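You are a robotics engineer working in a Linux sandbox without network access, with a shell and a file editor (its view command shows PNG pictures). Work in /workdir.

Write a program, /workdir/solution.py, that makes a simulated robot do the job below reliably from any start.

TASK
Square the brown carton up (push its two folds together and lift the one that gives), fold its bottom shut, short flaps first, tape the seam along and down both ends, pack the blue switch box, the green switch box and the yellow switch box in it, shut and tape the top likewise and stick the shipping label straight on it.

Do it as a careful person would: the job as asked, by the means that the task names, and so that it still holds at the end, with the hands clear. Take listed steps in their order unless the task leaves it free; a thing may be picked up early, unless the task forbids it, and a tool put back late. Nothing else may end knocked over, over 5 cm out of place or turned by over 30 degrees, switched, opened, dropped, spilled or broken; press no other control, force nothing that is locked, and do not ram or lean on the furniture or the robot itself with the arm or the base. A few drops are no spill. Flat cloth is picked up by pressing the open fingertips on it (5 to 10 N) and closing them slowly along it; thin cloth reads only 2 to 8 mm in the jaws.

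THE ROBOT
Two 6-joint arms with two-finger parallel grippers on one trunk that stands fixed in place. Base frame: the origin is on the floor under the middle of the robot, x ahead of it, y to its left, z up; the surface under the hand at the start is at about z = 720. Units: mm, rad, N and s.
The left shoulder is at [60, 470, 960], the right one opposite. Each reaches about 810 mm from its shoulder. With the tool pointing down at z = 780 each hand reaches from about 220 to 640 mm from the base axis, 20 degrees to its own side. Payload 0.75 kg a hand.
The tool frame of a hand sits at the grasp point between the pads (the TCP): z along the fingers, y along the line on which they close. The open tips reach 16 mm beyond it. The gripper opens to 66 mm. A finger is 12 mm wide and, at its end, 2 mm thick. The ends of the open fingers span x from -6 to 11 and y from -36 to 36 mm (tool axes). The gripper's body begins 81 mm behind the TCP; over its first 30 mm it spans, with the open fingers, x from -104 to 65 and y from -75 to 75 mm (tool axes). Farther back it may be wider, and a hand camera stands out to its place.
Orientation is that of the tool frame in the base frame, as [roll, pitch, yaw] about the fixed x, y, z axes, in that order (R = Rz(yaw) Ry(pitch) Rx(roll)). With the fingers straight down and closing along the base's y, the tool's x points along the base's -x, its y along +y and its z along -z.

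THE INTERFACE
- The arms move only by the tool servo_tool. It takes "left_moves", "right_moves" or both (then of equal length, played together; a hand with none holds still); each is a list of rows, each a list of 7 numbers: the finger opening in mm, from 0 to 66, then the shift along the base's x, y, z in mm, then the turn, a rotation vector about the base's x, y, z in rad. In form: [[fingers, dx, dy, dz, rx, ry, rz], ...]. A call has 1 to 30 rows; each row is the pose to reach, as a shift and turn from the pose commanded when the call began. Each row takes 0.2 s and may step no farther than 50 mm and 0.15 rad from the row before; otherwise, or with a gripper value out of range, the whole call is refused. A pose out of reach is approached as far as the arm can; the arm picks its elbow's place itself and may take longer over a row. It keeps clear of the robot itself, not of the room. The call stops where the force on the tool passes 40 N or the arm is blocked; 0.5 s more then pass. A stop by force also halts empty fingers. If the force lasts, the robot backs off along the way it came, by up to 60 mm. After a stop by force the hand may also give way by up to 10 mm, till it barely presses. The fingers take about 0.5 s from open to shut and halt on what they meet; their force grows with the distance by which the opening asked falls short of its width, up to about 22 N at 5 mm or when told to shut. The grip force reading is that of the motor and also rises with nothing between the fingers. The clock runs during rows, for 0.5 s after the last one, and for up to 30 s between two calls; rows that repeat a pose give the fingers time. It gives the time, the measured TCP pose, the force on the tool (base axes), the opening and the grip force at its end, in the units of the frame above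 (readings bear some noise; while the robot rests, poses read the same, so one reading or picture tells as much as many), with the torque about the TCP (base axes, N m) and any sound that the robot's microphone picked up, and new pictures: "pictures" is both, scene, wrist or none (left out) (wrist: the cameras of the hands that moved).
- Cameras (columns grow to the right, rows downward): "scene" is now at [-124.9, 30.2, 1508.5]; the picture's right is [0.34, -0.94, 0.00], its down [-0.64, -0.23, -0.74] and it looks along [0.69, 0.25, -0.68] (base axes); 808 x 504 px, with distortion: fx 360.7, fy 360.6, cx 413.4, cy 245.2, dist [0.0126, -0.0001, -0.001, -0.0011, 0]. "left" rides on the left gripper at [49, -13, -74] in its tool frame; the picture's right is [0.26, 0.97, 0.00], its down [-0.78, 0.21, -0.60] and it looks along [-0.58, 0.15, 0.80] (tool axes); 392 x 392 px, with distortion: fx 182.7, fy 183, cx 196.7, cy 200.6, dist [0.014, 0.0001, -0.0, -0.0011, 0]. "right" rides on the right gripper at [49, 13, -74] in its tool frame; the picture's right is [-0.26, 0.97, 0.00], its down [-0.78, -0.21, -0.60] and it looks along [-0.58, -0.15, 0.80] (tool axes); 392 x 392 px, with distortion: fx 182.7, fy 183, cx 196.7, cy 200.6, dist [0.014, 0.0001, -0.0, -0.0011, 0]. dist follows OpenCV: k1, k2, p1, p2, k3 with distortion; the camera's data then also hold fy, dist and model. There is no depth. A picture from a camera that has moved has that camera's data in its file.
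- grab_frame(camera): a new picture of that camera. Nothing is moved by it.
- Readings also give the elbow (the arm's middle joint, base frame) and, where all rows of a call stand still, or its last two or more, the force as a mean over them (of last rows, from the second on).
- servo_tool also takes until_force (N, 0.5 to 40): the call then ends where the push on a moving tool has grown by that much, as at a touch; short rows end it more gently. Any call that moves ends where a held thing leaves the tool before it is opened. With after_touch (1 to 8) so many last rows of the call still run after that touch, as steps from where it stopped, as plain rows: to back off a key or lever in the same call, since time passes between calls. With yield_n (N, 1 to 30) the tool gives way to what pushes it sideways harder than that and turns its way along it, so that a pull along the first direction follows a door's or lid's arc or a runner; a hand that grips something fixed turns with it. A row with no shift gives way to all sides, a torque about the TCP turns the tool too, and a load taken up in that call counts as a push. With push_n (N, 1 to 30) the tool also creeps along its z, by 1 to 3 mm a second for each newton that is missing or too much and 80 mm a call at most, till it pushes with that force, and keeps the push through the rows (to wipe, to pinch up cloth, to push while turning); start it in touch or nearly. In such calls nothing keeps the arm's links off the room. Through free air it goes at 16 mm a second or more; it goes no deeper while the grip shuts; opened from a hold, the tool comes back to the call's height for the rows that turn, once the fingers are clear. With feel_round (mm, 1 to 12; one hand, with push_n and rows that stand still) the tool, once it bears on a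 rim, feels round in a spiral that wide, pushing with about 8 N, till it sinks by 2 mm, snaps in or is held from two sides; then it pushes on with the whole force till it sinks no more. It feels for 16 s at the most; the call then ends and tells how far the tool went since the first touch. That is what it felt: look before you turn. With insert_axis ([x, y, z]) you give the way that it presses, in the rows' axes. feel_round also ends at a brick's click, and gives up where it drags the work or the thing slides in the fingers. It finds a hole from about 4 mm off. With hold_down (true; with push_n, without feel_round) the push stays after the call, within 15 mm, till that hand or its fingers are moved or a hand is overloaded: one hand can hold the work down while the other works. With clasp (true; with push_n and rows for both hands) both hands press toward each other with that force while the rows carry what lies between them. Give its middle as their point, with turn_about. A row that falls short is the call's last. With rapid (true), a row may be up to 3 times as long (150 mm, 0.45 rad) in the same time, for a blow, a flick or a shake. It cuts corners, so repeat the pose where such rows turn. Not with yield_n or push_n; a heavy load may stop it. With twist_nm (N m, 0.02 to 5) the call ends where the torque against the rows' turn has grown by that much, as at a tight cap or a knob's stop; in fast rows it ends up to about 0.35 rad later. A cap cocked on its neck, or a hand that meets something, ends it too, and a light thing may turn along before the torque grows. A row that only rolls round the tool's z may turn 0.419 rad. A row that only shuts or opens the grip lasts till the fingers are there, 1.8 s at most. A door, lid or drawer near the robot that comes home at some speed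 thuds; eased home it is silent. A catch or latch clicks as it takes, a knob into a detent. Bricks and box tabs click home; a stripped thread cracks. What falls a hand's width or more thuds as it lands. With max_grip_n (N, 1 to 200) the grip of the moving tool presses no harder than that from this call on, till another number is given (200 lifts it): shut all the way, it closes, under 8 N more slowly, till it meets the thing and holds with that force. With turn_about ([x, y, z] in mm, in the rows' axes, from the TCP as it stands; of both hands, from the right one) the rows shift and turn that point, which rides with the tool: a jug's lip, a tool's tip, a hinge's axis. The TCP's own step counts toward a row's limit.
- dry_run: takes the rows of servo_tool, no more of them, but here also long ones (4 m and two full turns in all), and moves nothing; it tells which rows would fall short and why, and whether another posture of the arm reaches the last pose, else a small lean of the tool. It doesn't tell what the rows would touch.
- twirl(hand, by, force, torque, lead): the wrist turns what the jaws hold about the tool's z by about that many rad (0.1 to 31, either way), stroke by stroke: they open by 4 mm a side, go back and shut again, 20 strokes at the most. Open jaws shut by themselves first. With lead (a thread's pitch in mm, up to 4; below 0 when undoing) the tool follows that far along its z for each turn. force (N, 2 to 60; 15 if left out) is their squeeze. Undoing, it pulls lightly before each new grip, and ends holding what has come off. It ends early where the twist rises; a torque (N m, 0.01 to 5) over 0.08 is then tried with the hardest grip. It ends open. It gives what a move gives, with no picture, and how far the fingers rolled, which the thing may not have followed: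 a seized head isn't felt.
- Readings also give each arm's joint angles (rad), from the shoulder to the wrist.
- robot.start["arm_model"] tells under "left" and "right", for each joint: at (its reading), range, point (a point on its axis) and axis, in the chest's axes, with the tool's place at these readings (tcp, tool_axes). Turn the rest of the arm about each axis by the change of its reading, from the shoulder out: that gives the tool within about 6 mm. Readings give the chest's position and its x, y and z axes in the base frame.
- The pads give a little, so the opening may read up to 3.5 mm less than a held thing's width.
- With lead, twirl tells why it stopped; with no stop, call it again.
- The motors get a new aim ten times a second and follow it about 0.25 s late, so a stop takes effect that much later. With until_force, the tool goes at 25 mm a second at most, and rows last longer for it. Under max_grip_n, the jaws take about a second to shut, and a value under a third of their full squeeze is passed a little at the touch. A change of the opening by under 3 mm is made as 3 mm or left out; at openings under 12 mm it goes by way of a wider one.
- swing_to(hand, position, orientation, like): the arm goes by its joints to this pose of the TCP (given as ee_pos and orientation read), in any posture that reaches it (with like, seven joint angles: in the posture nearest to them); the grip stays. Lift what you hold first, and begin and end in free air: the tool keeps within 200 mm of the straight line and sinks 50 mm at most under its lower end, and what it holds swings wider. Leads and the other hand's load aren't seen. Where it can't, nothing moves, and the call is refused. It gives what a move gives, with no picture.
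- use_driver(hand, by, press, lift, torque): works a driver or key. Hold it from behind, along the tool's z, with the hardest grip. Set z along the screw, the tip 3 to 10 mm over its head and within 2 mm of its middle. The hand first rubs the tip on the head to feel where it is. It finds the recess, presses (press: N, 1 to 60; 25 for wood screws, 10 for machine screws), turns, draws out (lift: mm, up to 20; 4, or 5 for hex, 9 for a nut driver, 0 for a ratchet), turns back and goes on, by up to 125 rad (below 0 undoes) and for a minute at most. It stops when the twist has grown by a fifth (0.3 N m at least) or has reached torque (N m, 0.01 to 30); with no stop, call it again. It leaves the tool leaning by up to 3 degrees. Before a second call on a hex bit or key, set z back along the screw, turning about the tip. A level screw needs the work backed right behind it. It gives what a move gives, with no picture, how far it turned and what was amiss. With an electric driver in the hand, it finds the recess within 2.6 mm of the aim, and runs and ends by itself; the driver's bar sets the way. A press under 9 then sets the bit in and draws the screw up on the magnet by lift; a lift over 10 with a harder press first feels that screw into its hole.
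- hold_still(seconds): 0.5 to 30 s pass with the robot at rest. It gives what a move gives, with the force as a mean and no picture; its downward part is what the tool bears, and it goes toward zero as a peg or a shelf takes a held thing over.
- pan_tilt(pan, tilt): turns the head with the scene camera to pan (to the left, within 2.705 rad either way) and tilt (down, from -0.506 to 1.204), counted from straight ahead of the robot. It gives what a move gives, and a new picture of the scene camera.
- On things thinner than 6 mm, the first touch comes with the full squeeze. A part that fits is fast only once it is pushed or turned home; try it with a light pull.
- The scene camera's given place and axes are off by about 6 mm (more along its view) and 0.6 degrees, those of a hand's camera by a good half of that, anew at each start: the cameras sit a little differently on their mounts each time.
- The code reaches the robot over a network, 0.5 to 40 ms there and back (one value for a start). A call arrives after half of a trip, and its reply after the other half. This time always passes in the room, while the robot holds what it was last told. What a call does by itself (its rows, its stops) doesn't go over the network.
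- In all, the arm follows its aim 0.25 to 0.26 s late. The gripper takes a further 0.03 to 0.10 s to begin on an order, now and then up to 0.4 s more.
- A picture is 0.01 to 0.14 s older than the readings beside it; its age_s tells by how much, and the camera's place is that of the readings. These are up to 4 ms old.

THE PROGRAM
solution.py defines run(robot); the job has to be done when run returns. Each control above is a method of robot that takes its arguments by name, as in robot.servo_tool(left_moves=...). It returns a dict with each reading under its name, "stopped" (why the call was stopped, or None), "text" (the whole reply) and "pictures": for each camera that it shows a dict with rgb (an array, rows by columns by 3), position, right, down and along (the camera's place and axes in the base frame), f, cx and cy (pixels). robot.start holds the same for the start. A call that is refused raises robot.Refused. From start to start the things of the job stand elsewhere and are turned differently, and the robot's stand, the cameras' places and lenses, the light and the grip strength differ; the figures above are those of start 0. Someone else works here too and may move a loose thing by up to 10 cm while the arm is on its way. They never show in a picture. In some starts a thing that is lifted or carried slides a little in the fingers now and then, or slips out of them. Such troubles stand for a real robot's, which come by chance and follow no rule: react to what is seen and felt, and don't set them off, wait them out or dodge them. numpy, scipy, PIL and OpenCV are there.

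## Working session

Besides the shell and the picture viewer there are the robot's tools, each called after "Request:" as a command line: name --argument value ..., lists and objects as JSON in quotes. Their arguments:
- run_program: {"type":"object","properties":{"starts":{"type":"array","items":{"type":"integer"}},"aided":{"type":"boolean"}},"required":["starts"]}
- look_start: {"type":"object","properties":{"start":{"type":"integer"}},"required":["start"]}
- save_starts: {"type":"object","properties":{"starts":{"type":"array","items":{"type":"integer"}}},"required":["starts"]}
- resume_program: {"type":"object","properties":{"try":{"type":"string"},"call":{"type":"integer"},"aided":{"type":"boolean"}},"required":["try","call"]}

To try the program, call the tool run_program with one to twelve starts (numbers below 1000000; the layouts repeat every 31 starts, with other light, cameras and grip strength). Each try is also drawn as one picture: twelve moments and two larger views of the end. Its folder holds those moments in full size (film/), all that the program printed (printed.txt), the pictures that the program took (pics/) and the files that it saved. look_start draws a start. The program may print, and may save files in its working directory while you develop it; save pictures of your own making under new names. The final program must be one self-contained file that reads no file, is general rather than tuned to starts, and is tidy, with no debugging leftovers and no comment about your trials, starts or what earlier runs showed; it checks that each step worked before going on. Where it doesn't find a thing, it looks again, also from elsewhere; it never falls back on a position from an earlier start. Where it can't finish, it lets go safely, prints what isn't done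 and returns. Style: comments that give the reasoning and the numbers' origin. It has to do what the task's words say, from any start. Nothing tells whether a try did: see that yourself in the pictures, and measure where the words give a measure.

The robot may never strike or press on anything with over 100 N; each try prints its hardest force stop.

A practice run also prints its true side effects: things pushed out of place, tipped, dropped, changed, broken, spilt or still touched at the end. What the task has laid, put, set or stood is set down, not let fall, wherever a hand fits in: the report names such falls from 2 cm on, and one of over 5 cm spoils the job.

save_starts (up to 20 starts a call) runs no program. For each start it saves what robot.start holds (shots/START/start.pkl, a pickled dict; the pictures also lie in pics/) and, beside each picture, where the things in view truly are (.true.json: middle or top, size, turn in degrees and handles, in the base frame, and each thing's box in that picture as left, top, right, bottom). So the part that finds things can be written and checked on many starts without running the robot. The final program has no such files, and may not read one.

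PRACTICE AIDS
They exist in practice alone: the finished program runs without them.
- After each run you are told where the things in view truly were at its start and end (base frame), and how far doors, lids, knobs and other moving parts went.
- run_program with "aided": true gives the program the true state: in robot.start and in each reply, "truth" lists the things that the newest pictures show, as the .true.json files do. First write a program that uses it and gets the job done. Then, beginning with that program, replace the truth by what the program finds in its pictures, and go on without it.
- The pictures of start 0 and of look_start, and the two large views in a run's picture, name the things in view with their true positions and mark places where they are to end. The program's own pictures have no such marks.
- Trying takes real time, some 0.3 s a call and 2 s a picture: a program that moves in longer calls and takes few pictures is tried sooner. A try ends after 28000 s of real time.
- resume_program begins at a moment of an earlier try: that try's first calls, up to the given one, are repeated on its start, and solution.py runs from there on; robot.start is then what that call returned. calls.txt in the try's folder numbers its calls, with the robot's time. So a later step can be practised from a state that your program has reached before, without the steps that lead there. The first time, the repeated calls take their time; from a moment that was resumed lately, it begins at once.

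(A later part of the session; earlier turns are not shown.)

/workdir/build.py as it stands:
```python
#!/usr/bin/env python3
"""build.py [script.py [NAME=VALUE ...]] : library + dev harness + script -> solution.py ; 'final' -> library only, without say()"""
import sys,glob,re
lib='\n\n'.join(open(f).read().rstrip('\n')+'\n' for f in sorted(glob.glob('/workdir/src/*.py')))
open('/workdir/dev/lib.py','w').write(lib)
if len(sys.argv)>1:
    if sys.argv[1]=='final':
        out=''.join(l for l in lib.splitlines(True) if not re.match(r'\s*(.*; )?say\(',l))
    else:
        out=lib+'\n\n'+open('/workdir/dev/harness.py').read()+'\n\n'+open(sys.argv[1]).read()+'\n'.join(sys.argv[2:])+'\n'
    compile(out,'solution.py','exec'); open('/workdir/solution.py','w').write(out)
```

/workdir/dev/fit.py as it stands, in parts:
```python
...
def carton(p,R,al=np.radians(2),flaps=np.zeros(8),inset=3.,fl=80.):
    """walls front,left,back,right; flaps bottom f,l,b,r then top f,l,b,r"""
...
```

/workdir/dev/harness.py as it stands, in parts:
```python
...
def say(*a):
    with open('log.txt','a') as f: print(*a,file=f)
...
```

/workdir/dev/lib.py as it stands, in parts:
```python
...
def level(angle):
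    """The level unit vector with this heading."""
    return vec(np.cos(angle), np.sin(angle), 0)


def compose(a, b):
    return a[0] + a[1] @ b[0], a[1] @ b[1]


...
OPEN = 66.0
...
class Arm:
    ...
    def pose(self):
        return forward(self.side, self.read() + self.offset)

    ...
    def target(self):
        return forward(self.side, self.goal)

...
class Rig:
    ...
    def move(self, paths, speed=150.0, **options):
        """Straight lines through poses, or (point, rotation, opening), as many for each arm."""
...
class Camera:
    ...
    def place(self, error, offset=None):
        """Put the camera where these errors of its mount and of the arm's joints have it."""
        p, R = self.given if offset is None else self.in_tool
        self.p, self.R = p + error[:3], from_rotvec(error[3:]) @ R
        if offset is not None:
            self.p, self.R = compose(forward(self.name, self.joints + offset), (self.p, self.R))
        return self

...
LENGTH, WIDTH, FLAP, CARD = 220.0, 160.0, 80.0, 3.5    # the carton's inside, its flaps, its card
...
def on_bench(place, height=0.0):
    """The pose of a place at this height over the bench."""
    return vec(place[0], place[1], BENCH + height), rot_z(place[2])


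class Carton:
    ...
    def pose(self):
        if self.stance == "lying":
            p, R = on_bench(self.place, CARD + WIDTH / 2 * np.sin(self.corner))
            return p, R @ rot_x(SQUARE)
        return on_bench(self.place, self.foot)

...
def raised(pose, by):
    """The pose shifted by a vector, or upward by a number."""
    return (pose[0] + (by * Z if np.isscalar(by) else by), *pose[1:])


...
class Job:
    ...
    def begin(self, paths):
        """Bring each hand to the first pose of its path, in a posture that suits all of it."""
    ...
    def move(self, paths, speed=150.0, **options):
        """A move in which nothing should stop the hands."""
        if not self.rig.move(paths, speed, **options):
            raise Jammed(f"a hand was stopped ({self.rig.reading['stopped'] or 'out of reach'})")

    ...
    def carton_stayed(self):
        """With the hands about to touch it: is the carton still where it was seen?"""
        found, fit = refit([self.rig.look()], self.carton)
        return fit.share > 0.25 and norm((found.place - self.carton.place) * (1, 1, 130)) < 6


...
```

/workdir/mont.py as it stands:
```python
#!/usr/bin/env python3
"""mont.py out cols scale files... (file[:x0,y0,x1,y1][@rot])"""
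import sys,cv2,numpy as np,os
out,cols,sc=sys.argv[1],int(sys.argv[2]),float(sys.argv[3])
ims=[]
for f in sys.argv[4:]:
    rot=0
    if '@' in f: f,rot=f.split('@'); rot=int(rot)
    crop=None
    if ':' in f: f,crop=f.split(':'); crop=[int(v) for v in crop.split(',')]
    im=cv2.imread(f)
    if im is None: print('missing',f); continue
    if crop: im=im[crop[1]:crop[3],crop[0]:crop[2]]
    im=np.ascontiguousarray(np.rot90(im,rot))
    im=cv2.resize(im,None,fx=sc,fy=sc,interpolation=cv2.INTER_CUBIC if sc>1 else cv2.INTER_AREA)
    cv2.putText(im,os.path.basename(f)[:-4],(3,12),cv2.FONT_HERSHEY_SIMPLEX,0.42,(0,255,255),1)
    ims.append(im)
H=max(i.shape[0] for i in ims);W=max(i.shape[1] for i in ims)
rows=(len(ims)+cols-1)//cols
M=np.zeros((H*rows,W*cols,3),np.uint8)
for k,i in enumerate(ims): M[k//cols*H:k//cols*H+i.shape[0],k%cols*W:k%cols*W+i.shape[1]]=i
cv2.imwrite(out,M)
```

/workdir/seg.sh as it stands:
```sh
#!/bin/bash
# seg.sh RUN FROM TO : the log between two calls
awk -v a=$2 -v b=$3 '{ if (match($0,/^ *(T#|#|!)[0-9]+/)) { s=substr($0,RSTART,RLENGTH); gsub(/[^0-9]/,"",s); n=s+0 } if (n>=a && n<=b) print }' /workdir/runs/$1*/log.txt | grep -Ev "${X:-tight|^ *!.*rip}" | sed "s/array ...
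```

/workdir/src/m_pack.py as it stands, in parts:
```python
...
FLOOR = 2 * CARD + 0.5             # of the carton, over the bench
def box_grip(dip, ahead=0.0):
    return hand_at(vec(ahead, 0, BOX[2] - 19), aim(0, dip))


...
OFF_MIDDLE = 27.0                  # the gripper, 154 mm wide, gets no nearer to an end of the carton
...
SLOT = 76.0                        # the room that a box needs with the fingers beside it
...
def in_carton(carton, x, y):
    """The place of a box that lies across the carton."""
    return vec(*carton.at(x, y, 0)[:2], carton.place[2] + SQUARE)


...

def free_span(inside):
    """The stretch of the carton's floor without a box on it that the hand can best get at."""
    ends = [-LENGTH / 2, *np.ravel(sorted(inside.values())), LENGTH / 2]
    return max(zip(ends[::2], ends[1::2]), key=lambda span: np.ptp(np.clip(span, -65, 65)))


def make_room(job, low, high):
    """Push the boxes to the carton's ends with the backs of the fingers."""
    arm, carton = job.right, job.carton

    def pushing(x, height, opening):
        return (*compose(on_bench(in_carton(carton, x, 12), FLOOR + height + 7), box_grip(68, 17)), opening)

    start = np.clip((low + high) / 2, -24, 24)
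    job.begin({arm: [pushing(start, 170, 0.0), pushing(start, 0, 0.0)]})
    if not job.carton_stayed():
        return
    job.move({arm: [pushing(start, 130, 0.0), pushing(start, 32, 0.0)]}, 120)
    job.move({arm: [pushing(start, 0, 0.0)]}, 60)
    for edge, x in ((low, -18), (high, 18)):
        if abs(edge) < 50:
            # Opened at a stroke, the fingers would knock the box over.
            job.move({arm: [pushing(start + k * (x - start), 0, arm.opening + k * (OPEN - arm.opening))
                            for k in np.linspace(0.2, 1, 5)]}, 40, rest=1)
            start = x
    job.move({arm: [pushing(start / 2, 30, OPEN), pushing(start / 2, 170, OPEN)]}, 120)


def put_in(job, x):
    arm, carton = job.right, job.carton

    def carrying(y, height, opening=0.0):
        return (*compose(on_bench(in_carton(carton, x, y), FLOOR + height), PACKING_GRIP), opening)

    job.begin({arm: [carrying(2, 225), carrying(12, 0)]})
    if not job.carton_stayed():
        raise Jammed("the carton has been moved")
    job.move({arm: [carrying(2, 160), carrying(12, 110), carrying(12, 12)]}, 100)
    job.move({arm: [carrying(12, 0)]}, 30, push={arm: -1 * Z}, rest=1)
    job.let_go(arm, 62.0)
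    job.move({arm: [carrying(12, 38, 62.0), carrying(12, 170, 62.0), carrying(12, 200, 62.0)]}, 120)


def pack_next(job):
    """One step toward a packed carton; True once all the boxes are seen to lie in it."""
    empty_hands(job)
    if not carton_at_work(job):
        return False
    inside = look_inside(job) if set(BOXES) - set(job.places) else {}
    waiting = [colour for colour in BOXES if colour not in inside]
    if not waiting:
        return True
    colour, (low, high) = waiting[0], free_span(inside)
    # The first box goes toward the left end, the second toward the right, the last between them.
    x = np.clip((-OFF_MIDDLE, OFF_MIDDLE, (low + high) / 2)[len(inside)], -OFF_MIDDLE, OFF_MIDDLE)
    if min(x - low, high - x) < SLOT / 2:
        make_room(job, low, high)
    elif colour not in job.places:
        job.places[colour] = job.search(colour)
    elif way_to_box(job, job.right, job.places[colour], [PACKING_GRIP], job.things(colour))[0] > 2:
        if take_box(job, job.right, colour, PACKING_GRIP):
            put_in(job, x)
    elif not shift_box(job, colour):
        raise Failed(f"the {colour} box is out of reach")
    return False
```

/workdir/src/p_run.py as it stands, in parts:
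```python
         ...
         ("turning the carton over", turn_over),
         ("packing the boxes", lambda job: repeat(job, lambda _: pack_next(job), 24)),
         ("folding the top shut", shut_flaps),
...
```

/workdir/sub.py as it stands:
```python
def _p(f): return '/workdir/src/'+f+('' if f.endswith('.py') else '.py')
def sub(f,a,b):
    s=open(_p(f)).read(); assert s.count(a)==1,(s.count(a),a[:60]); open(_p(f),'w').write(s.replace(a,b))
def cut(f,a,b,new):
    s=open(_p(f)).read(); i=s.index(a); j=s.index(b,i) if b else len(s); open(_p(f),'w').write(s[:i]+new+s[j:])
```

```bash
cd /workdir && ./seg.sh 106_start155 300 345; ls runs/106_start155 runs/106_start155/pics | head -60
```

```text
#300 ck_next.put_in R 442 -163 752 e -3 -2 -3 a1 F -2 -2 0 w52 | 
#301 put_in.let_go R 444 -163 752 e -1 -2 -2 a0 F -1 -1 2 w62 | 
#302 ck_next.put_in R 444 -161 956 e -1 -0 2 a0 F 0 -0 -2 w62 | 
 T#304 91 b ? ? ? ? t ? ? 1 -0 @ ? y-70 t90 
 gun? [ 512. -472. 6.] 0.8
 T#305 91 b ? ? ? ? t ? ? 1 -0 @ ? y-70 t90 
 found upright [ 414.6 -200.1 -69.9] corner 90 flaps [ 0. 9. -3. 2.] share 0.86
#307 k_inside.begin R 411 -200 934 e -2 1 1 a0 F -2 -2 0 w66 | 
 T#308 91 b 90 ? 90 90 t -6 0 1 -0 @ 404 -202 772 y-70 t90 
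 inside blue [-20. 10. 26.]
#310 ake_room.begin R 449 -212 933 e -1 0 2 a0 F 3 4 -0 w0 | 
 T#311 91 b 90 ? 90 90 t -6 0 1 -0 @ 404 -202 772 y-70 t90 
#312 next.make_room R 449 -214 795 e -1 -1 2 a0 F 0 -1 1 w0 | 
#313 next.make_room R 448 -214 762 e -2 -2 1 a0 F 0 -0 2 w0 | 
#314 next.make_room R 439 -176 763 e 3 -3 1 a1 F -1 -2 2 w66 | 
#315 next.make_room R 438 -180 933 e -1 1 2 a0 F -0 1 -2 w66 | 
 T#317 91 b ? ? ? ? t ? ? 1 -1 @ ? y-68 t90 
 gun? [ 512. -472. 6.] 0.8
 T#318 91 b ? ? ? ? t ? ? 1 -1 @ ? y-68 t90 
 found upright [ 405.9 -164.8 -68.2] corner 90 flaps [ 0. 10. -3. 0.] share 0.83
#320 e_carton.begin L 346 -21 812 e -3 1 -6 a1 F -2 2 1 w0 | 
#323 e_carton.begin R 465 -310 817 e 1 -2 -1 a0 F -2 -0 1 w0 | 
 T#324 91 b ? 90 ? 90 t -6 0 1 -1 @ 396 -168 772 y-68 t90 
#325 move_carton.go L 360 -45 787 e 1 1 -0 a0 F -2 2 1 w0 | R 453 -283 789 e -0 1 1 a0 F 1 -1 1 w0 | 
#326 move_carton.go L 364 -59 790 e -0 -0 2 a0 F -3 7 5 w0 | R 448 -271 787 e -0 -1 -1 a0 F 3 -3 -3 w0 | 
#327 move_carton.go L 364 -61 790 e 0 -1 2 a0 F -6 13 5 w0 | R 449 -272 787 e 1 -2 -1 a1 F 5 -8 -3 w0 | 
#328 move_carton.go L 368 -71 789 e -2 -1 1 a0 F -5 11 3 w0 | R 453 -283 788 e 1 -1 0 a0 F 0 -6 -0 w0 | 
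#329 move_carton.go L 382 -93 791 e 0 0 3 a0 F -5 12 4 w0 | R 458 -307 787 e -0 -1 -1 a0 F 1 -7 3 w0 | 
#330 move_carton.go L 382 -93 790 e 0 -0 2 a0 F -6 12 4 w0 | R 459 -307 787 e 0 -1 -0 a0 F 1 -7 3 w0 | 
#331 move_carton.go L 382 -94 790 e 1 -1 2 a0 F -4 6 5 w0 | R 459 -308 788 e 1 -1 -0 a0 F 0 -2 2 w0 | 
#332 move_carton.go L 365 -51 827 e -1 0 -1 a0 F 2 -3 -3 w0 | R 474 -348 827 e -0 1 -1 a0 F 0 0 -3 w0 | 
 T#335 91 b ? ? ? ? t ? ? 1 -1 @ ? y-70 t90 
 gun? [ 516. -496. 0.] 0.79
 T#336 91 b ? ? ? ? t ? ? 1 -1 @ ? y-70 t90 
 found upright [ 420.4 -198.7 -69.5] corner 90 flaps [ 0. 10. -3. 0.] share 0.82
#338 k_inside.begin R 416 -195 934 e -3 4 1 a0 F -4 -3 -1 w66 | 
 T#339 91 b 90 90 90 ? t -6 0 1 -1 @ 410 -202 772 y-70 t90 
 inside blue [-45. 11. 28.]
 shift green [396.8 150.2 3.1] ('left', ([340. , 20. , 240.3]))
#341 take_box.begin L 359 147 856 e -2 -1 -1 a0 F 0 1 1 w66 | 
 T#342 91 b 90 90 90 ? t -6 0 1 -1 @ 410 -202 772 y-70 t90 
 box green [396.4 150.1 3. ] 1.0
#343 t_box.take_box L 358 148 781 e -2 -0 -1 a0 F 0 -1 2 w66 | 
 T#344 91 b 90 90 90 ? t -6 0 1 -1 @ 410 -202 772 y-70 t90 
 box green [396.1 149.6 3. ] 1.0
#345 t_box.take_box L 357 151 744 e -3 3 -3 a1 F -2 2 2 w66 | 
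runs/106_start155:
c004_scene.png
c005_scene.png
c007_left.png
c009_left.png
c011_left.png
c013_left.png
c015_left.png
c017_left.png
c019_left.png
c021_left.png
c024_right.png
c026_right.png
c028_right.png
c030_right.png
c032_right.png
c034_right.png
c036_right.png
c038_right.png
c040_scene.png
c043_scene.png
c044_scene.png
c045_scene.png
c050_scene.png
c060_scene.png
c063_scene.png
c071_scene.png
c076_scene.png
c098_scene.png
c099_scene.png
c102_scene.png
c110_scene.png
c111_scene.png
c112_scene.png
c117_scene.png
c126_scene.png
c145_scene.png
c148_right.png
c149_scene.png
c151_right.png
c156_right.png
c161_right.png
c162_scene.png
c165_right.png
c167_right.png
c169_right.png
c171_right.png
c178_right.png
c180_right.png
c181_scene.png
c184_right.png
c186_right.png
c188_right.png
c190_right.png
c195_right.png
c203_right.png
c205_right.png
c207_right.png
c209_right.png
c214_right.png
```

```bash
cd /workdir && ./seg.sh 106_start155 345 450 | grep -v "^ T#" | cut -c1-150 | head -130; ls runs/106_start155 | grep right | tail -20
```

```text
#345 t_box.take_box L 357 151 744 e -3 3 -3 a1 F -2 2 2 w66 | 
#346 t_box.take_box L 358 149 744 e -2 1 -3 a1 F -2 1 5 w52 | 
#347 e_box.back_off L 358 148 849 e -2 0 2 a1 F -0 0 -4 w52 | 
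#350 x.set_box_down L 360 53 761 e 2 1 -1 a0 F 0 0 0 w52 | 
#351 x.set_box_down L 357 52 745 e -1 1 -2 a1 F -0 0 -1 w52 | 
#352 ox_down.let_go L 357 51 745 e -1 -0 -2 a0 F 0 0 1 w66 | 
#353 _down.back_off L 358 51 837 e 0 -0 -0 a0 F 0 0 -3 w66 | 
 gun? [ 516. -496. 0.] 0.79
 found upright [ 420.3 -198.7 -69.4] corner 90 flaps [ 0. 11. -3. 0.] share 0.82
 inside blue [-45. 11. 28.]
 box green [336.9 20.6 58.9] 1.0
#364 _next.take_box R 353 45 781 e 0 -2 -1 a1 F -0 0 1 w66 | 
 box green [336.1 19.7 58.7] 1.0
#366 _next.take_box R 350 43 747 e -1 -2 -0 a0 F -1 -0 1 w66 | 
#367 _next.take_box R 351 44 747 e -1 -2 -0 a0 F -2 -3 4 w52 | 
#368 e_box.back_off R 349 47 850 e -3 2 3 a0 F 2 -1 -4 w52 | 
#372 ck_next.put_in R 466 -209 766 e -3 0 -1 a0 F 1 0 -0 w52 | 
#373 ck_next.put_in R 467 -209 754 e -2 0 -0 a0 F -3 -1 3 w52 | 
#374 put_in.let_go R 468 -209 754 e -1 -0 -1 a0 F -1 -0 2 w62 | 
#375 ck_next.put_in R 469 -208 953 e -0 2 -1 a0 F 1 1 -2 w62 | 
 gun? [ 516. -496. 0.] 0.79
 found upright [ 420.3 -198.7 -69.4] corner 90 flaps [ 0. 11. -3. 0.] share 0.82
#380 k_inside.begin R 416 -198 933 e -3 1 0 a0 F -2 -2 -1 w66 | 
 inside blue [-44. 9. 30.]
 inside green [21. 13. 26.]
#383 ake_room.begin R 455 -211 932 e -1 0 1 a0 F 1 2 0 w0 | 
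#385 next.make_room R 454 -212 792 e -1 -1 -2 a0 F 0 0 2 w0 | 
#386 next.make_room R 459 -210 775 e 3 1 13 a1 F -10 -6 25 w0 | 
#387 next.make_room R 451 -175 775 e 10 -4 13 a2 F -8 -10 22 w66 | 
#388 next.make_room R 445 -179 934 e 1 1 3 a0 F 1 1 -2 w66 | 
 gun? [ 516. -496. 0.] 0.79
 found upright [ 420.4 -198.5 -69.4] corner 90 flaps [ 0. 12. -3. 0.] share 0.82
 inside blue [-66. 8. 40.]
 inside green [19. 18. 26.]
#395 ake_room.begin R 455 -210 931 e -1 0 -1 a0 F 3 2 -1 w0 | 
#397 next.make_room R 455 -210 792 e -1 1 -1 a0 F -0 1 1 w0 | 
#398 next.make_room R 459 -209 775 e 3 2 14 a1 F -12 -8 27 w0 | 
#399 next.make_room R 453 -177 776 e 11 -6 14 a2 F -7 -9 22 w66 | 
#400 next.make_room R 444 -179 934 e -1 1 2 a0 F 1 0 -2 w66 | 
 gun? [ 516. -496. 0.] 0.79
 found upright [ 422.3 -199.7 -69.3] corner 90 flaps [ 0. 13. -3. -0.] share 0.81
 inside blue [-67. 3. 40.]
 inside green [18. 20. 26.]
#407 ake_room.begin R 457 -213 933 e -1 -1 2 a0 F 4 3 -0 w0 | 
#409 next.make_room R 460 -211 792 e 2 0 -1 a1 F -0 0 2 w0 | 
#410 next.make_room R 462 -210 775 e 4 2 14 a1 F -9 -7 25 w0 | 
#411 next.make_room R 454 -176 775 e 10 -3 13 a2 F -8 -9 22 w66 | 
#412 next.make_room R 445 -182 933 e -1 -1 1 a0 F 1 1 -2 w66 | 
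 gun? [ 516. -496. 0.] 0.79
 found upright [ 422.5 -199.7 -69.3] corner 90 flaps [ 0. 13. -3. 0.] share 0.81
 inside blue [-67. 3. 41.]
 inside green [16. 20. 26.]
#419 ake_room.begin R 457 -212 930 e -1 -0 -2 a0 F 3 3 0 w0 | 
#421 next.make_room R 457 -212 792 e -1 -0 -1 a0 F 0 1 1 w0 | 
#422 next.make_room R 462 -209 775 e 3 3 14 a2 F -11 -7 26 w0 | 
#423 next.make_room R 455 -178 775 e 11 -6 13 a1 F -10 -9 22 w66 | 
#424 next.make_room R 445 -181 930 e -1 -0 -1 a0 F 0 0 -2 w66 | 
 gun? [ 516. -496. 0.] 0.79
 found upright [ 424.2 -200.4 -69.1] corner 90 flaps [ 0. 13. -3. -0.] share 0.82
 inside blue [-69. 5. 40.]
 inside green [16. 20. 26.]
#431 ake_room.begin R 459 -213 933 e -1 -1 1 a0 F 3 2 -0 w0 | 
#433 next.make_room R 459 -214 795 e -1 -2 1 a0 F 0 -1 1 w0 | 
#434 next.make_room R 464 -212 776 e 4 1 14 a1 F -8 -7 23 w0 | 
#435 next.make_room R 455 -179 775 e 10 -6 13 a2 F -9 -10 23 w66 | 
#436 next.make_room R 447 -181 931 e -1 0 -1 a0 F -1 0 -2 w66 | 
 gun? [ 516. -496. 0.] 0.79
 found upright [ 426.3 -199.8 -68.4] corner 90 flaps [ 0. 13. -3. -0.] share 0.82
 inside blue [-68. 7. 40.]
 inside green [15. 19. 26.]
#443 ake_room.begin R 462 -212 932 e -0 -0 1 a0 F 3 2 1 w0 | 
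#445 next.make_room R 462 -213 794 e -0 -1 0 a0 F 0 0 2 w0 | 
#446 next.make_room R 466 -211 776 e 3 -0 14 a1 F -11 -7 25 w0 | 
#447 next.make_room R 458 -179 776 e 11 -6 14 a1 F -8 -8 22 w66 | 
#448 next.make_room R 451 -183 933 e 1 -2 1 a0 F 1 0 -2 w66 | 
 gun? [ 516. -496. 0.] 0.79
c363_right.png
c365_right.png
c381_right.png
c393_right.png
c405_right.png
c417_right.png
c429_right.png
c441_right.png
c453_right.png
c465_right.png
c477_right.png
c489_right.png
c501_right.png
c513_right.png
c525_right.png
c537_right.png
c549_right.png
c561_right.png
c573_right.png
c585_right.png
```

```bash
cd /workdir && python3 mont.py v/a.png 4 1.0 runs/106_start155/c308_right.png runs/106_start155/c339_right.png runs/106_start155/c381_right.png runs/106_start155/c393_right.png && grep -h -i "switch" runs/106_start155/*.txt | head; ls runs/106_start155 | grep -v png
```

```text
calls.txt
film
idx.txt
log.pkl
log.txt
pics
printed.txt
solution.py
state_000.pkl
state_001.pkl
state_002.pkl
state_003.pkl
state_004.pkl
state_005.pkl
state_006.pkl
state_007.pkl
state_008.pkl
state_009.pkl
state_010.pkl
state_011.pkl
state_012.pkl
state_013.pkl
state_014.pkl
state_015.pkl
state_016.pkl
state_017.pkl
state_018.pkl
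state_019.pkl
state_020.pkl
state_021.pkl
state_022.pkl
state_023.pkl
state_024.pkl
state_025.pkl
state_026.pkl
state_027.pkl
state_028.pkl
state_029.pkl
state_030.pkl
state_031.pkl
state_032.pkl
state_033.pkl
state_034.pkl
state_035.pkl
state_036.pkl
state_037.pkl
state_038.pkl
state_039.pkl
state_040.pkl
state_041.pkl
state_042.pkl
state_043.pkl
state_044.pkl
state_045.pkl
state_046.pkl
state_047.pkl
state_048.pkl
state_049.pkl
state_050.pkl
state_051.pkl
state_052.pkl
state_053.pkl
state_054.pkl
state_055.pkl
state_056.pkl
state_057.pkl
state_058.pkl
state_059.pkl
state_060.pkl
state_061.pkl
state_062.pkl
state_063.pkl
state_064.pkl
state_065.pkl
state_066.pkl
state_067.pkl
state_068.pkl
state_069.pkl
state_070.pkl
state_071.pkl
state_072.pkl
state_073.pkl
state_074.pkl
state_075.pkl
state_076.pkl
state_077.pkl
state_078.pkl
state_079.pkl
state_080.pkl
state_081.pkl
state_082.pkl
state_083.pkl
state_084.pkl
state_085.pkl
state_086.pkl
state_087.pkl
state_088.pkl
state_089.pkl
state_090.pkl
state_091.pkl
state_092.pkl
state_093.pkl
state_094.pkl
state_095.pkl
state_096.pkl
state_097.pkl
state_098.pkl
state_099.pkl
state_100.pkl
state_101.pkl
state_102.pkl
state_103.pkl
state_104.pkl
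state_105.pkl
state_106.pkl
state_107.pkl
state_108.pkl
state_109.pkl
state_110.pkl
state_111.pkl
state_112.pkl
state_113.pkl
state_114.pkl
state_115.pkl
state_116.pkl
state_117.pkl
state_118.pkl
state_119.pkl
state_120.pkl
state_121.pkl
state_122.pkl
state_123.pkl
state_124.pkl
state_125.pkl
state_126.pkl
state_127.pkl
state_128.pkl
state_129.pkl
state_130.pkl
state_131.pkl
state_132.pkl
state_133.pkl
state_134.pkl
state_135.pkl
state_136.pkl
state_137.pkl
state_138.pkl
state_139.pkl
state_140.pkl
state_141.pkl
state_142.pkl
state_143.pkl
state_144.pkl
state_145.pkl
state_146.pkl
state_147.pkl
state_148.pkl
state_149.pkl
state_150.pkl
state_151.pkl
state_152.pkl
state_153.pkl
state_154.pkl
state_155.pkl
state_156.pkl
state_157.pkl
state_158.pkl
state_159.pkl
state_160.pkl
state_161.pkl
state_162.pkl
state_163.pkl
state_164.pkl
state_165.pkl
state_166.pkl
state_167.pkl
state_168.pkl
state_169.pkl
state_170.pkl
state_171.pkl
state_172.pkl
state_173.pkl
state_174.pkl
state_175.pkl
state_176.pkl
state_177.pkl
state_178.pkl
state_179.pkl
state_180.pkl
state_181.pkl
state_182.pkl
state_183.pkl
state_184.pkl
state_185.pkl
state_186.pkl
state_187.pkl
state_188.pkl
state_189.pkl
state_190.pkl
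state_191.pkl
state_192.pkl
state_193.pkl
state_194.pkl
state_195.pkl
state_196.pkl
state_197.pkl
state_198.pkl
state_199.pkl
state_200.pkl
state_201.pkl
state_202.pkl
state_203.pkl
state_204.pkl
state_205.pkl
state_206.pkl
state_207.pkl
state_208.pkl
state_209.pkl
state_210.pkl
state_211.pkl
state_212.pkl
state_213.pkl
state_214.pkl
state_215.pkl
state_216.pkl
state_217.pkl
state_218.pkl
state_219.pkl
state_220.pkl
state_221.pkl
state_222.pkl
state_223.pkl
state_224.pkl
state_225.pkl
state_226.pkl
state_227.pkl
state_228.pkl
state_229.pkl
state_230.pkl
state_231.pkl
state_232.pkl
state_233.pkl
state_234.pkl
state_235.pkl
state_236.pkl
state_237.pkl
state_238.pkl
state_239.pkl
state_240.pkl
state_241.pkl
state_242.pkl
state_243.pkl
state_244.pkl
state_245.pkl
state_246.pkl
state_247.pkl
state_248.pkl
state_249.pkl
state_250.pkl
state_251.pkl
state_252.pkl
state_253.pkl
state_254.pkl
state_255.pkl
state_256.pkl
state_257.pkl
state_258.pkl
state_259.pkl
state_260.pkl
state_261.pkl
state_262.pkl
state_263.pkl
state_264.pkl
state_265.pkl
state_266.pkl
state_267.pkl
state_268.pkl
state_269.pkl
state_270.pkl
state_271.pkl
state_272.pkl
state_273.pkl
state_274.pkl
state_275.pkl
state_276.pkl
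state_277.pkl
state_278.pkl
state_279.pkl
state_280.pkl
state_281.pkl
state_282.pkl
state_283.pkl
state_284.pkl
state_285.pkl
state_286.pkl
state_287.pkl
state_288.pkl
state_289.pkl
state_290.pkl
state_291.pkl
state_292.pkl
state_293.pkl
state_294.pkl
state_295.pkl
state_296.pkl
state_297.pkl
state_298.pkl
state_299.pkl
state_300.pkl
state_301.pkl
state_302.pkl
state_303.pkl
state_304.pkl
state_305.pkl
state_306.pkl
state_307.pkl
state_308.pkl
state_309.pkl
state_310.pkl
state_311.pkl
state_312.pkl
state_313.pkl
state_314.pkl
state_315.pkl
state_316.pkl
state_317.pkl
state_318.pkl
state_319.pkl
state_320.pkl
state_321.pkl
state_322.pkl
state_323.pkl
state_324.pkl
state_325.pkl
state_326.pkl
state_327.pkl
state_328.pkl
state_329.pkl
state_330.pkl
state_331.pkl
state_332.pkl
state_333.pkl
state_334.pkl
state_335.pkl
state_336.pkl
state_337.pkl
state_338.pkl
state_339.pkl
state_340.pkl
state_341.pkl
state_342.pkl
state_343.pkl
state_344.pkl
state_345.pkl
state_346.pkl
state_347.pkl
state_348.pkl
state_349.pkl
state_350.pkl
state_351.pkl
state_352.pkl
state_353.pkl
state_354.pkl
state_355.pkl
state_356.pkl
state_357.pkl
state_358.pkl
state_359.pkl
state_360.pkl
state_361.pkl
state_362.pkl
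state_363.pkl
state_364.pkl
state_365.pkl
state_366.pkl
state_367.pkl
state_368.pkl
state_369.pkl
state_370.pkl
state_371.pkl
state_372.pkl
state_373.pkl
state_374.pkl
state_375.pkl
state_376.pkl
state_377.pkl
state_378.pkl
state_379.pkl
state_380.pkl
state_381.pkl
state_382.pkl
state_383.pkl
state_384.pkl
state_385.pkl
state_386.pkl
state_387.pkl
state_388.pkl
state_389.pkl
state_390.pkl
state_391.pkl
state_392.pkl
state_393.pkl
state_394.pkl
state_395.pkl
state_396.pkl
state_397.pkl
state_398.pkl
state_399.pkl
state_400.pkl
state_401.pkl
state_402.pkl
state_403.pkl
state_404.pkl
state_405.pkl
state_406.pkl
state_407.pkl
state_408.pkl
state_409.pkl
state_410.pkl
state_411.pkl
state_412.pkl
state_413.pkl
state_414.pkl
state_415.pkl
state_416.pkl
state_417.pkl
state_418.pkl
state_419.pkl
state_420.pkl
state_421.pkl
state_422.pkl
state_423.pkl
state_424.pkl
state_425.pkl
state_426.pkl
state_427.pkl
state_428.pkl
state_429.pkl
state_430.pkl
state_431.pkl
state_432.pkl
state_433.pkl
state_434.pkl
state_435.pkl
state_436.pkl
state_437.pkl
state_438.pkl
state_439.pkl
state_440.pkl
state_441.pkl
state_442.pkl
state_443.pkl
state_444.pkl
state_445.pkl
state_446.pkl
state_447.pkl
state_448.pkl
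state_449.pkl
state_450.pkl
state_451.pkl
state_452.pkl
state_453.pkl
state_454.pkl
state_455.pkl
state_456.pkl
state_457.pkl
state_458.pkl
state_459.pkl
state_460.pkl
state_461.pkl
state_462.pkl
state_463.pkl
state_464.pkl
state_465.pkl
state_466.pkl
state_467.pkl
state_468.pkl
state_469.pkl
state_470.pkl
state_471.pkl
state_472.pkl
state_473.pkl
state_474.pkl
state_475.pkl
state_476.pkl
state_477.pkl
state_478.pkl
state_479.pkl
state_480.pkl
state_481.pkl
state_482.pkl
state_483.pkl
state_484.pkl
state_485.pkl
state_486.pkl
state_487.pkl
state_488.pkl
state_489.pkl
state_490.pkl
state_491.pkl
state_492.pkl
state_493.pkl
state_494.pkl
state_495.pkl
state_496.pkl
state_497.pkl
state_498.pkl
state_499.pkl
state_500.pkl
state_501.pkl
state_502.pkl
state_503.pkl
state_504.pkl
state_505.pkl
state_506.pkl
state_507.pkl
state_508.pkl
state_509.pkl
state_510.pkl
state_511.pkl
state_512.pkl
state_513.pkl
state_514.pkl
state_515.pkl
state_516.pkl
state_517.pkl
state_518.pkl
state_519.pkl
state_520.pkl
state_521.pkl
state_522.pkl
state_523.pkl
state_524.pkl
state_525.pkl
state_526.pkl
state_527.pkl
state_528.pkl
state_529.pkl
state_530.pkl
state_531.pkl
state_532.pkl
state_533.pkl
state_534.pkl
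state_535.pkl
state_536.pkl
state_537.pkl
state_538.pkl
state_539.pkl
state_540.pkl
state_541.pkl
state_542.pkl
state_543.pkl
state_544.pkl
state_545.pkl
state_546.pkl
state_547.pkl
state_548.pkl
state_549.pkl
state_550.pkl
state_551.pkl
state_552.pkl
state_553.pkl
state_554.pkl
state_555.pkl
state_556.pkl
state_557.pkl
state_558.pkl
state_559.pkl
state_560.pkl
state_561.pkl
state_562.pkl
state_563.pkl
state_564.pkl
state_565.pkl
state_566.pkl
state_567.pkl
state_568.pkl
state_569.pkl
state_570.pkl
state_571.pkl
state_572.pkl
state_573.pkl
state_574.pkl
state_575.pkl
state_576.pkl
state_577.pkl
state_578.pkl
state_579.pkl
state_580.pkl
state_581.pkl
state_582.pkl
state_583.pkl
state_584.pkl
state_585.pkl
state_586.pkl
state_587.pkl
state_588.pkl
state_589.pkl
state_590.pkl
state_591.pkl
state_592.pkl
state_593.pkl
state_594.pkl
state_595.pkl
state_596.pkl
state_597.pkl
state_598.pkl
state_599.pkl
```

View /workdir/v/a.png

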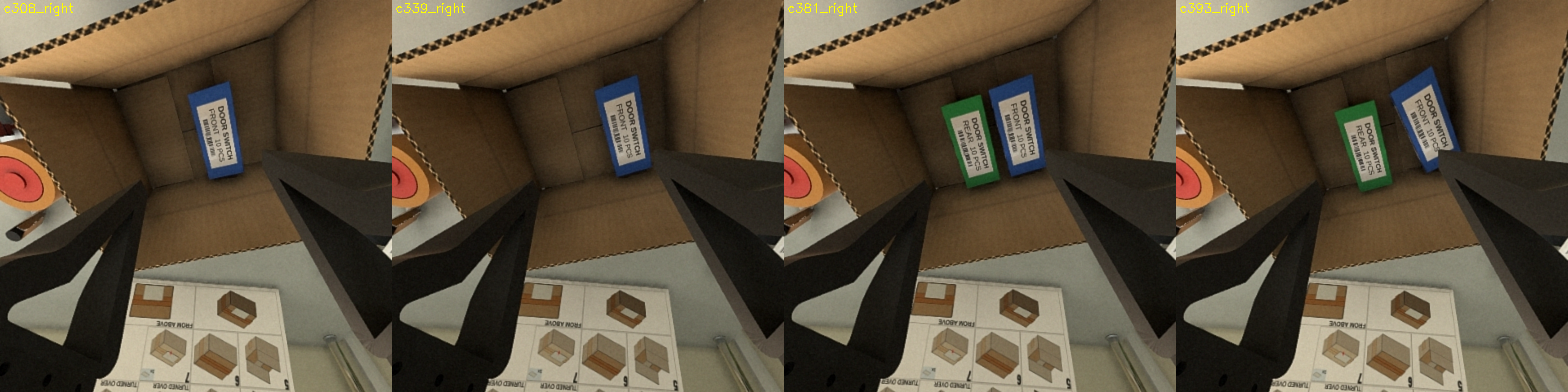

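```bash
cd /workdir && sed -n 60,145p src/a_geom.py; for d in runs/095_* runs/099_* runs/106_*; do echo -n "$d: "; grep -h "inside" $d/log.txt | grep -v "#" | head -9 | awk '{printf "%s%s%s ", substr($2,1,1), $3,$4}' ; echo; done
```

```text
    return rot_z(rpy[2]) @ rot_y(rpy[1]) @ rot_x(rpy[0])


def heading(v):
    return float(np.arctan2(v[1], v[0]))


def level(angle):
    """The level unit vector with this heading."""
    return vec(np.cos(angle), np.sin(angle), 0)


def compose(a, b):
    return a[0] + a[1] @ b[0], a[1] @ b[1]


def invert(a):
    return -a[1].T @ a[0], a[1].T


# ----------------------------------------------------------------------------------------------
# The arms.  Link lengths and joint ranges are those of robot.start["arm_model"].
# ----------------------------------------------------------------------------------------------
SIDE = {"left": 1, "right": -1}
UPPER_ARM, FOREARM, HAND = vec(59.55, 0, 300), 300.0, 199.7
JOINT_LOW = vec(-3.054, -1.815, 0.035, -3.054, -1.833, -3.054)
JOINT_HIGH = vec(3.054, 1.222, 3.107, 3.054, 2.199, 3.054)
TOOL_IN_LINK = np.array([[0, 0, 1.0], [0, 1, 0], [-1, 0, 0]])
TIP = vec(2.5, 0, 16)              # middle of the shut fingers' ends, tool frame


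def aim(azimuth, dip, roll=0.0):
    """Tool rotation, from degrees: the fingers point to azimuth and dip below the level; without
    roll they close level and the hand's camera hangs underneath."""
    return rot_z(azimuth * DEG) @ rot_y(dip * DEG) @ rot_x(roll * DEG) @ TOOL_IN_LINK


def shoulder(side):
    return vec(60, 470 * SIDE[side], 960)


def chain(side, q):
    """TCP, tool rotation, and a point on and the direction of each joint's axis."""
    s, base = -SIDE[side], shoulder(side)
    waist = rot_z(s * q[0])
    upper = waist @ rot_y(q[1])
    fore = upper @ rot_y(q[2] - np.pi / 2)
    rolled = fore @ rot_x(s * q[3])
    hand = rolled @ rot_y(q[4])
    elbow = base + upper @ UPPER_ARM
    wrist = elbow + fore[:, 0] * FOREARM
    points = np.array([base, base, elbow, wrist, wrist, wrist])
    axes = np.array([s * Z, waist[:, 1], waist[:, 1], s * fore[:, 0], rolled[:, 1], s * hand[:, 0]])
    return wrist + hand[:, 0] * HAND, hand @ rot_x(s * q[5]) @ TOOL_IN_LINK, points, axes


def forward(side, q):
    return chain(side, q)[:2]


def inverse(side, p, R, near=None):
    """Elbow-up joint angles for a pose, in the wrist posture nearest to `near`; None out of reach."""
    s, upper = -SIDE[side], norm(UPPER_ARM)
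    w = p - R[:, 2] * HAND - shoulder(side)
    d = norm(w)
    if not 30 < d < upper + FOREARM - 0.01:
        return None
    kink = np.arctan2(UPPER_ARM[0], UPPER_ARM[2])
    lift = np.arctan2(np.hypot(w[0], w[1]), w[2]) - kink \
        - np.arccos((upper ** 2 + d ** 2 - FOREARM ** 2) / (2 * upper * d))
    bend = np.pi + kink - np.arccos((upper ** 2 + FOREARM ** 2 - d ** 2) / (2 * upper * FOREARM))
    M = (rot_z(heading(w)) @ rot_y(lift + bend - np.pi / 2)).T @ R @ TOOL_IN_LINK.T
    twist, roll = s * np.arctan2(M[1, 0], -M[2, 0]), s * np.arctan2(M[0, 1], M[0, 2])
    pitch = np.arccos(np.clip(M[0, 0], -1, 1))
    q = vec(s * heading(w), lift, bend, twist, pitch, roll)
    return q if near is None else min(q, flipped(q), key=lambda c: np.abs(c - near).sum())


def flipped(q):
    """The other wrist posture for the same pose."""
    return vec(*q[:3], wrap(q[3] + np.pi), -q[4], wrap(q[5] + np.pi))


def joint_room(q):
    """How far the joints are from their nearest end; below 0 if the pose cannot be taken."""
    return -1.0 if q is None else float(np.minimum(q - JOINT_LOW, JOINT_HIGH - q).min())
runs/095_start105: b[-20.8. b[-53.7. b[-52.7. b[-50.5. g[23.11. b[-78.3. g[85.8. b[-79.3. g[84.9. 
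runs/095_start106: b[-21.9. y[221.256. b[-73.5. b[-71.6. b[-70.6. g[24.7. b[-82.4. g[84.6. b[-82.4. 
runs/095_start107: b[-21.8. b[-74.6. b[-74.7. b[-74.6. g[22.10. b[-84.9. g[84.8. b[-83.9. g[84.9. 
runs/095_start108: b[-21.9. y[155.245. b[-73.8. b[-73.7. b[-73.8. g[23.8. b[-83.5. g[84.6. y[166.242. 
runs/095_start109: b[-20.8. b[-69.5. b[-69.5. b[-67.6. g[22.6. b[-77.5. g[85.4. b[-77.5. g[85.3. 
runs/095_start110: b[-21.11. b[-63.10. b[-63.10. b[-64.10. g[-208.11. b[-62.10. g[21.9. b[-81.13. g[82.6. 
runs/095_start111: b[-17.8. b[-35.7. g[-253.65. b[-73.5. b[-74.5. b[-73.6. g[23.6. b[-81.7. g[85.3. 
runs/095_start112: b[-22.9. g[-210.102. y[276.32. b[-51.8. g[-246.22. b[-51.8. g[-201.4. b[-51.7. g[23.8. 
runs/095_start113: b[-21.12. b[-70.12. b[-70.12. b[-69.12. g[21.12. b[-82.14. g[82.12. b[-82.13. g[82.12. 
runs/095_start114: b[-20.13. b[-49.13. b[-49.12. b[-47.12. g[20.12. b[-75.10. g[17.20. b[-83.7. g[75.18. 
runs/095_start115: b[-20.12. b[-52.11. b[-51.11. b[-50.12. g[24.16. b[-82.15. g[79.16. b[-81.15. g[80.16. 
runs/095_start116: b[-21.8. b[-57.8. b[-57.8. b[-55.7. g[25.8. b[-82.9. g[78.8. b[-82.9. g[79.8. 
runs/099_start117: b[-21.12. g[-200.54. b[-73.14. g[-227.62. b[-72.13. g[-219.9. b[-69.13. g[23.15. b[-83.11. 
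runs/099_start118: b[-19.11. b[-55.10. b[-55.10. b[-53.9. g[23.9. b[-84.12. g[82.15. b[-83.12. g[83.14. 
runs/099_start119: b[-20.9. b[-35.10. b[-79.6. b[-79.9. b[-79.6. g[24.9. b[-83.10. g[82.8. b[-83.11. 
runs/099_start120: b[-21.13. b[-66.12. b[-67.13. g[-210.7. b[-65.13. g[22.6. b[-80.14. g[86.7. b[-80.14. 
runs/099_start121: b[-20.10. b[-54.8. b[-52.7. g[22.18. b[-71.7. g[20.21. b[-77.2. g[87.21. b[-76.3. 
runs/099_start122: 
runs/099_start123: b[-20.9. b[-64.7. b[-63.7. b[-63.7. b[-64.7. b[-62.9. g[24.11. b[-85.3. g[84.11. 
runs/099_start124: b[-19.12. b[-61.11. b[-61.12. b[-59.12. g[21.12. b[-82.13. g[84.13. b[-82.13. g[85.13. 
runs/099_start127: 
runs/099_start129: 
runs/099_start134: b[-21.10. b[-67.6. b[-67.7. b[-66.6. g[23.9. b[-81.4. g[82.7. b[-81.4. g[81.7. 
runs/099_start135: b[-22.8. b[-69.5. b[-69.5. b[-69.4. g[22.13. b[-80.9. g[85.11. b[-81.9. g[85.12. 
runs/106_start125: b[-18.6. b[-51.1. b[-51.1. b[-51.1. g[24.4. b[-51.1. g[35.9. b[-68.-2. g[80.3. 
runs/106_start126: b[-19.6. b[-50.6. b[-50.6. g[-198.6. b[-50.2. g[23.8. b[-49.2. g[39.9. b[-73.-2. 
runs/106_start128: b[-20.11. b[-44.9. b[-43.10. g[-193.6. b[-43.8. g[23.11. b[-43.9. g[37.13. b[-76.7. 
runs/106_start130: b[-20.9. y[140.247. b[-36.10. y[142.244. b[-84.8. y[140.242. b[-79.9. y[141.242. b[-82.9. 
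runs/106_start131: b[-21.6. g[-203.90. y[267.30. b[-54.5. g[-238.17. b[-53.6. g[23.8. b[-73.0. g[20.14. 
runs/106_start132: b[-21.11. b[-59.9. b[-59.8. b[-59.9. b[-57.11. g[23.10. b[-81.5. g[86.11. b[-81.5. 
runs/106_start133: b[-20.11. b[-80.10. b[-79.9. b[-79.9. g[23.7. b[-82.13. g[84.7. b[-82.12. g[84.7. 
runs/106_start154: b[-20.4. b[-33.3. b[-69.-3. b[-68.-2. b[-65.-5. g[23.4. b[-74.-7. g[84.0. b[-73.-6. 
runs/106_start155: b[-20.10. b[-45.11. b[-45.11. b[-44.9. g[21.13. b[-66.8. g[19.18. b[-67.3. g[18.20. 
runs/106_start158: 
runs/106_start160: b[-19.12. g[-253.30. b[-53.11. b[-50.13. g[25.10. b[-84.14. g[74.13. b[-84.14. g[76.13. 
runs/106_start166: b[-21.13. b[-57.11. b[-57.11. b[-55.11. g[24.7. b[-83.9. g[79.7. b[-83.9. g[82.5. 
```

```bash
cd /workdir && cat > e.py <<'EOF'
from sub import *
cut('m_pack.py', 'def free_span(inside):', 'def put_in(job, x):', '''def free_span(inside):
    """The stretch of the carton's floor for the next box: between two boxes, or on the roomier side of one."""
    ends = [-LENGTH / 2, *np.ravel(sorted(inside.values())), LENGTH / 2]
    spans = list(zip(ends[::2], ends[1::2]))
    return spans[1] if len(inside) == 2 else max(spans, key=np.ptp)


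def make_room(job, inside):
    """Push the boxes to the carton's ends with the backs of the fingers.  If there is no gap for the
    fingertips, they first draw a box aside by its top."""
    arm, carton, (low, high) = job.right, job.carton, free_span(inside)

    def pushing(x, height, opening=0.0):   # the fingertips that high over the boxes' tops
        return (*compose(on_bench(in_carton(carton, x, 12), FLOOR + height + 19), box_grip(68, 17)), opening)

    start, way = np.clip((low + high) / 2, -24, 24), 0
    if min(start - low, high - start) < 7:
        left, right = min(inside.values()), max(inside.values())
        choices = ((LENGTH / 2 + left[0], min(left[1] - 10, 24), -1), (LENGTH / 2 - right[1], max(right[0] + 10, -24), 1))
        _, start, way = max(choices, key=lambda choice: min(choice[0], OFF_MIDDLE - choice[1] * choice[2]))
    say('   room',low,high,start,way)
    job.begin({arm: [pushing(start, 158), pushing(start, -12)]})
    if not job.carton_stayed():
        return
    job.move({arm: [pushing(start, 118), pushing(start, 20)]}, 120)
    if way:
        job.move({arm: [pushing(start, 0)]}, 30, push={arm: -5 * Z}, rest=1)
        job.move({arm: [pushing(way * OFF_MIDDLE, 0)]}, 40, push={arm: 3 * way * level(carton.place[2]) - 5 * Z})
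    else:
        job.move({arm: [pushing(start, -12)]}, 60)
        for edge, x in ((low, -18), (high, 18)):
            if abs(edge) < 50 and arm.pose[0][2] < arm.target[0][2] + 7:
                # Opened at a stroke, the fingers would knock the box over.
                job.move({arm: [pushing(start + k * (x - start), -12, arm.opening + k * (OPEN - arm.opening))
                                for k in np.linspace(0.2, 1, 5)]}, 40, rest=1)
                start = x
    job.move({arm: [raised(arm.target, 25), pushing(0, 60, arm.opening), pushing(0, 158, arm.opening)]}, 120)


''')
sub('m_pack.py', '''    x = np.clip((-OFF_MIDDLE, OFF_MIDDLE, (low + high) / 2)[len(inside)], -OFF_MIDDLE, OFF_MIDDLE)
    if min(x - low, high - x) < SLOT / 2:
        make_room(job, low, high)
''', '''    x = np.clip((low + high) / 2, -OFF_MIDDLE, OFF_MIDDLE) if inside else -OFF_MIDDLE
    if min(x - low, high - x) < SLOT / 2 + 10 * (len(inside) == 1):        # the fingertips have to get in between later
        make_room(job, inside)
''')
sub('p_run.py', 'pack_next(job), 24)', 'pack_next(job), 30)')
EOF
python3 e.py && cat dev/full.py && grep -n "def raised" -A4 src/*.py && grep -n "def hand_at" -A5 src/*.py && python3 build.py dev/full.py LAST=6 && cat runs/106_start155/idx.txt | head -20
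```

```text
SPY=()
LAST=99
def main(rig,job):
    global STEPS
    STEPS=STEPS[:LAST+1]
    if job.right.load and rig.first in (4,8):
        try: ready_gun(job) is None or put_gun_back(job)
        except Failed as e: say('TROUBLE',e); job.withdraw(job.right)
    work(job,rig.first); rig.look(); rig.T('label','blue','green','yellow','gun')
src/f_travel.py:45:def raised(pose, by):
src/f_travel.py-46-    """The pose shifted by a vector, or upward by a number."""
src/f_travel.py-47-    return (pose[0] + (by * Z if np.isscalar(by) else by), *pose[1:])
src/f_travel.py-48-
src/f_travel.py-49-
src/f_travel.py:39:def hand_at(point, R, opening=None, local=TIP):
src/f_travel.py-40-    """The pose, and opening if any, that brings this point of the tool to that point."""
src/f_travel.py-41-    pose = (np.asarray(point, float) - R @ local, R)
src/f_travel.py-42-    return pose if opening is None else (*pose, opening)
src/f_travel.py-43-
src/f_travel.py-44-
1 0.016 0.897 0.241 0.0 1.403 0.002 1.511 0.894 0.935 0.429 0.0 1.281 0.0 1.449 0.93
2 0.03 0.897 0.241 0.0 1.403 0.002 1.511 0.894 0.935 0.429 0.0 1.279 0.0 1.454 0.93
3 0.10400000000000001 -0.344 -0.456 0.0 1.951 -0.005 1.454 0.002 -0.354 -0.454 0.0 1.944 -0.003 1.454 -0.005
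4 0.126 -0.344 -0.456 0.0 1.951 -0.005 1.454 0.002 -0.356 -0.454 0.0 1.946 -0.003 1.456 -0.007
5 0.126 -0.344 -0.456 0.0 1.951 -0.005 1.454 0.002 -0.356 -0.454 0.0 1.946 -0.003 1.456 -0.007
6 0.23600000000000002 0.169 -0.288 0.0 2.581 0.838 1.038 -0.686 -0.356 -0.456 0.0 1.948 -0.002 1.456 -0.007
7 0.23600000000000002 0.169 -0.288 0.0 2.581 0.838 1.038 -0.686 -0.356 -0.456 0.0 1.948 -0.002 1.456 -0.007
8 0.298 0.969 0.017 0.0 2.161 -0.405 0.808 -0.162 -0.358 -0.456 0.0 1.95 -0.002 1.456 -0.007
9 0.298 0.969 0.017 0.0 2.161 -0.405 0.808 -0.162 -0.358 -0.456 0.0 1.95 -0.002 1.456 -0.007
10 0.366 0.616 0.991 0.0 0.419 -0.002 1.719 -2.082 -0.358 -0.456 0.0 1.951 -0.002 1.456 -0.007
11 0.366 0.616 0.991 0.0 0.419 -0.002 1.719 -2.082 -0.358 -0.456 0.0 1.951 -0.002 1.456 -0.007
12 0.424 0.513 0.628 0.0 1.154 0.173 1.665 -0.894 -0.358 -0.457 0.0 1.951 -0.002 1.456 -0.007
13 0.424 0.513 0.628 0.0 1.154 0.173 1.665 -0.894 -0.358 -0.457 0.0 1.951 -0.002 1.456 -0.007
14 0.47200000000000003 0.857 0.764 0.0 1.025 0.14 1.672 0.417 -0.358 -0.457 0.0 1.951 -0.002 1.456 -0.007
15 0.47200000000000003 0.857 0.764 0.0 1.025 0.14 1.672 0.417 -0.358 -0.457 0.0 1.951 -0.002 1.456 -0.007
16 0.502 1.225 0.628 0.0 1.143 -0.169 1.67 0.885 -0.358 -0.457 0.0 1.951 -0.002 1.456 -0.007
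17 0.502 1.225 0.628 0.0 1.143 -0.169 1.67 0.885 -0.358 -0.457 0.0 1.951 -0.002 1.456 -0.007
18 0.544 1.471 -0.173 0.0 2.25 -0.394 1.068 0.976 -0.358 -0.457 0.0 1.951 -0.002 1.456 -0.007
19 0.544 1.471 -0.173 0.0 2.25 -0.394 1.068 0.976 -0.358 -0.457 0.0 1.951 -0.002 1.456 -0.007
20 0.5920000000000001 1.065 0.061 0.0 2.11 0.14 0.641 1.059 -0.358 -0.457 0.0 1.951 -0.002 1.456 -0.007
```

```bash
cd /workdir && cat > e.py <<'EOF'
from sub import *
sub('m_pack.py', 'if min(start - low, high - start) < 7:', 'if min(start - low, high - start) < 9:')
sub('m_pack.py', 'SLOT / 2 + 10 * (len(inside) == 1)', 'SLOT / 2 + 12 * (len(inside) == 1)')
EOF
python3 e.py && python3 build.py dev/full.py LAST=6
```

```text
(no output)
```

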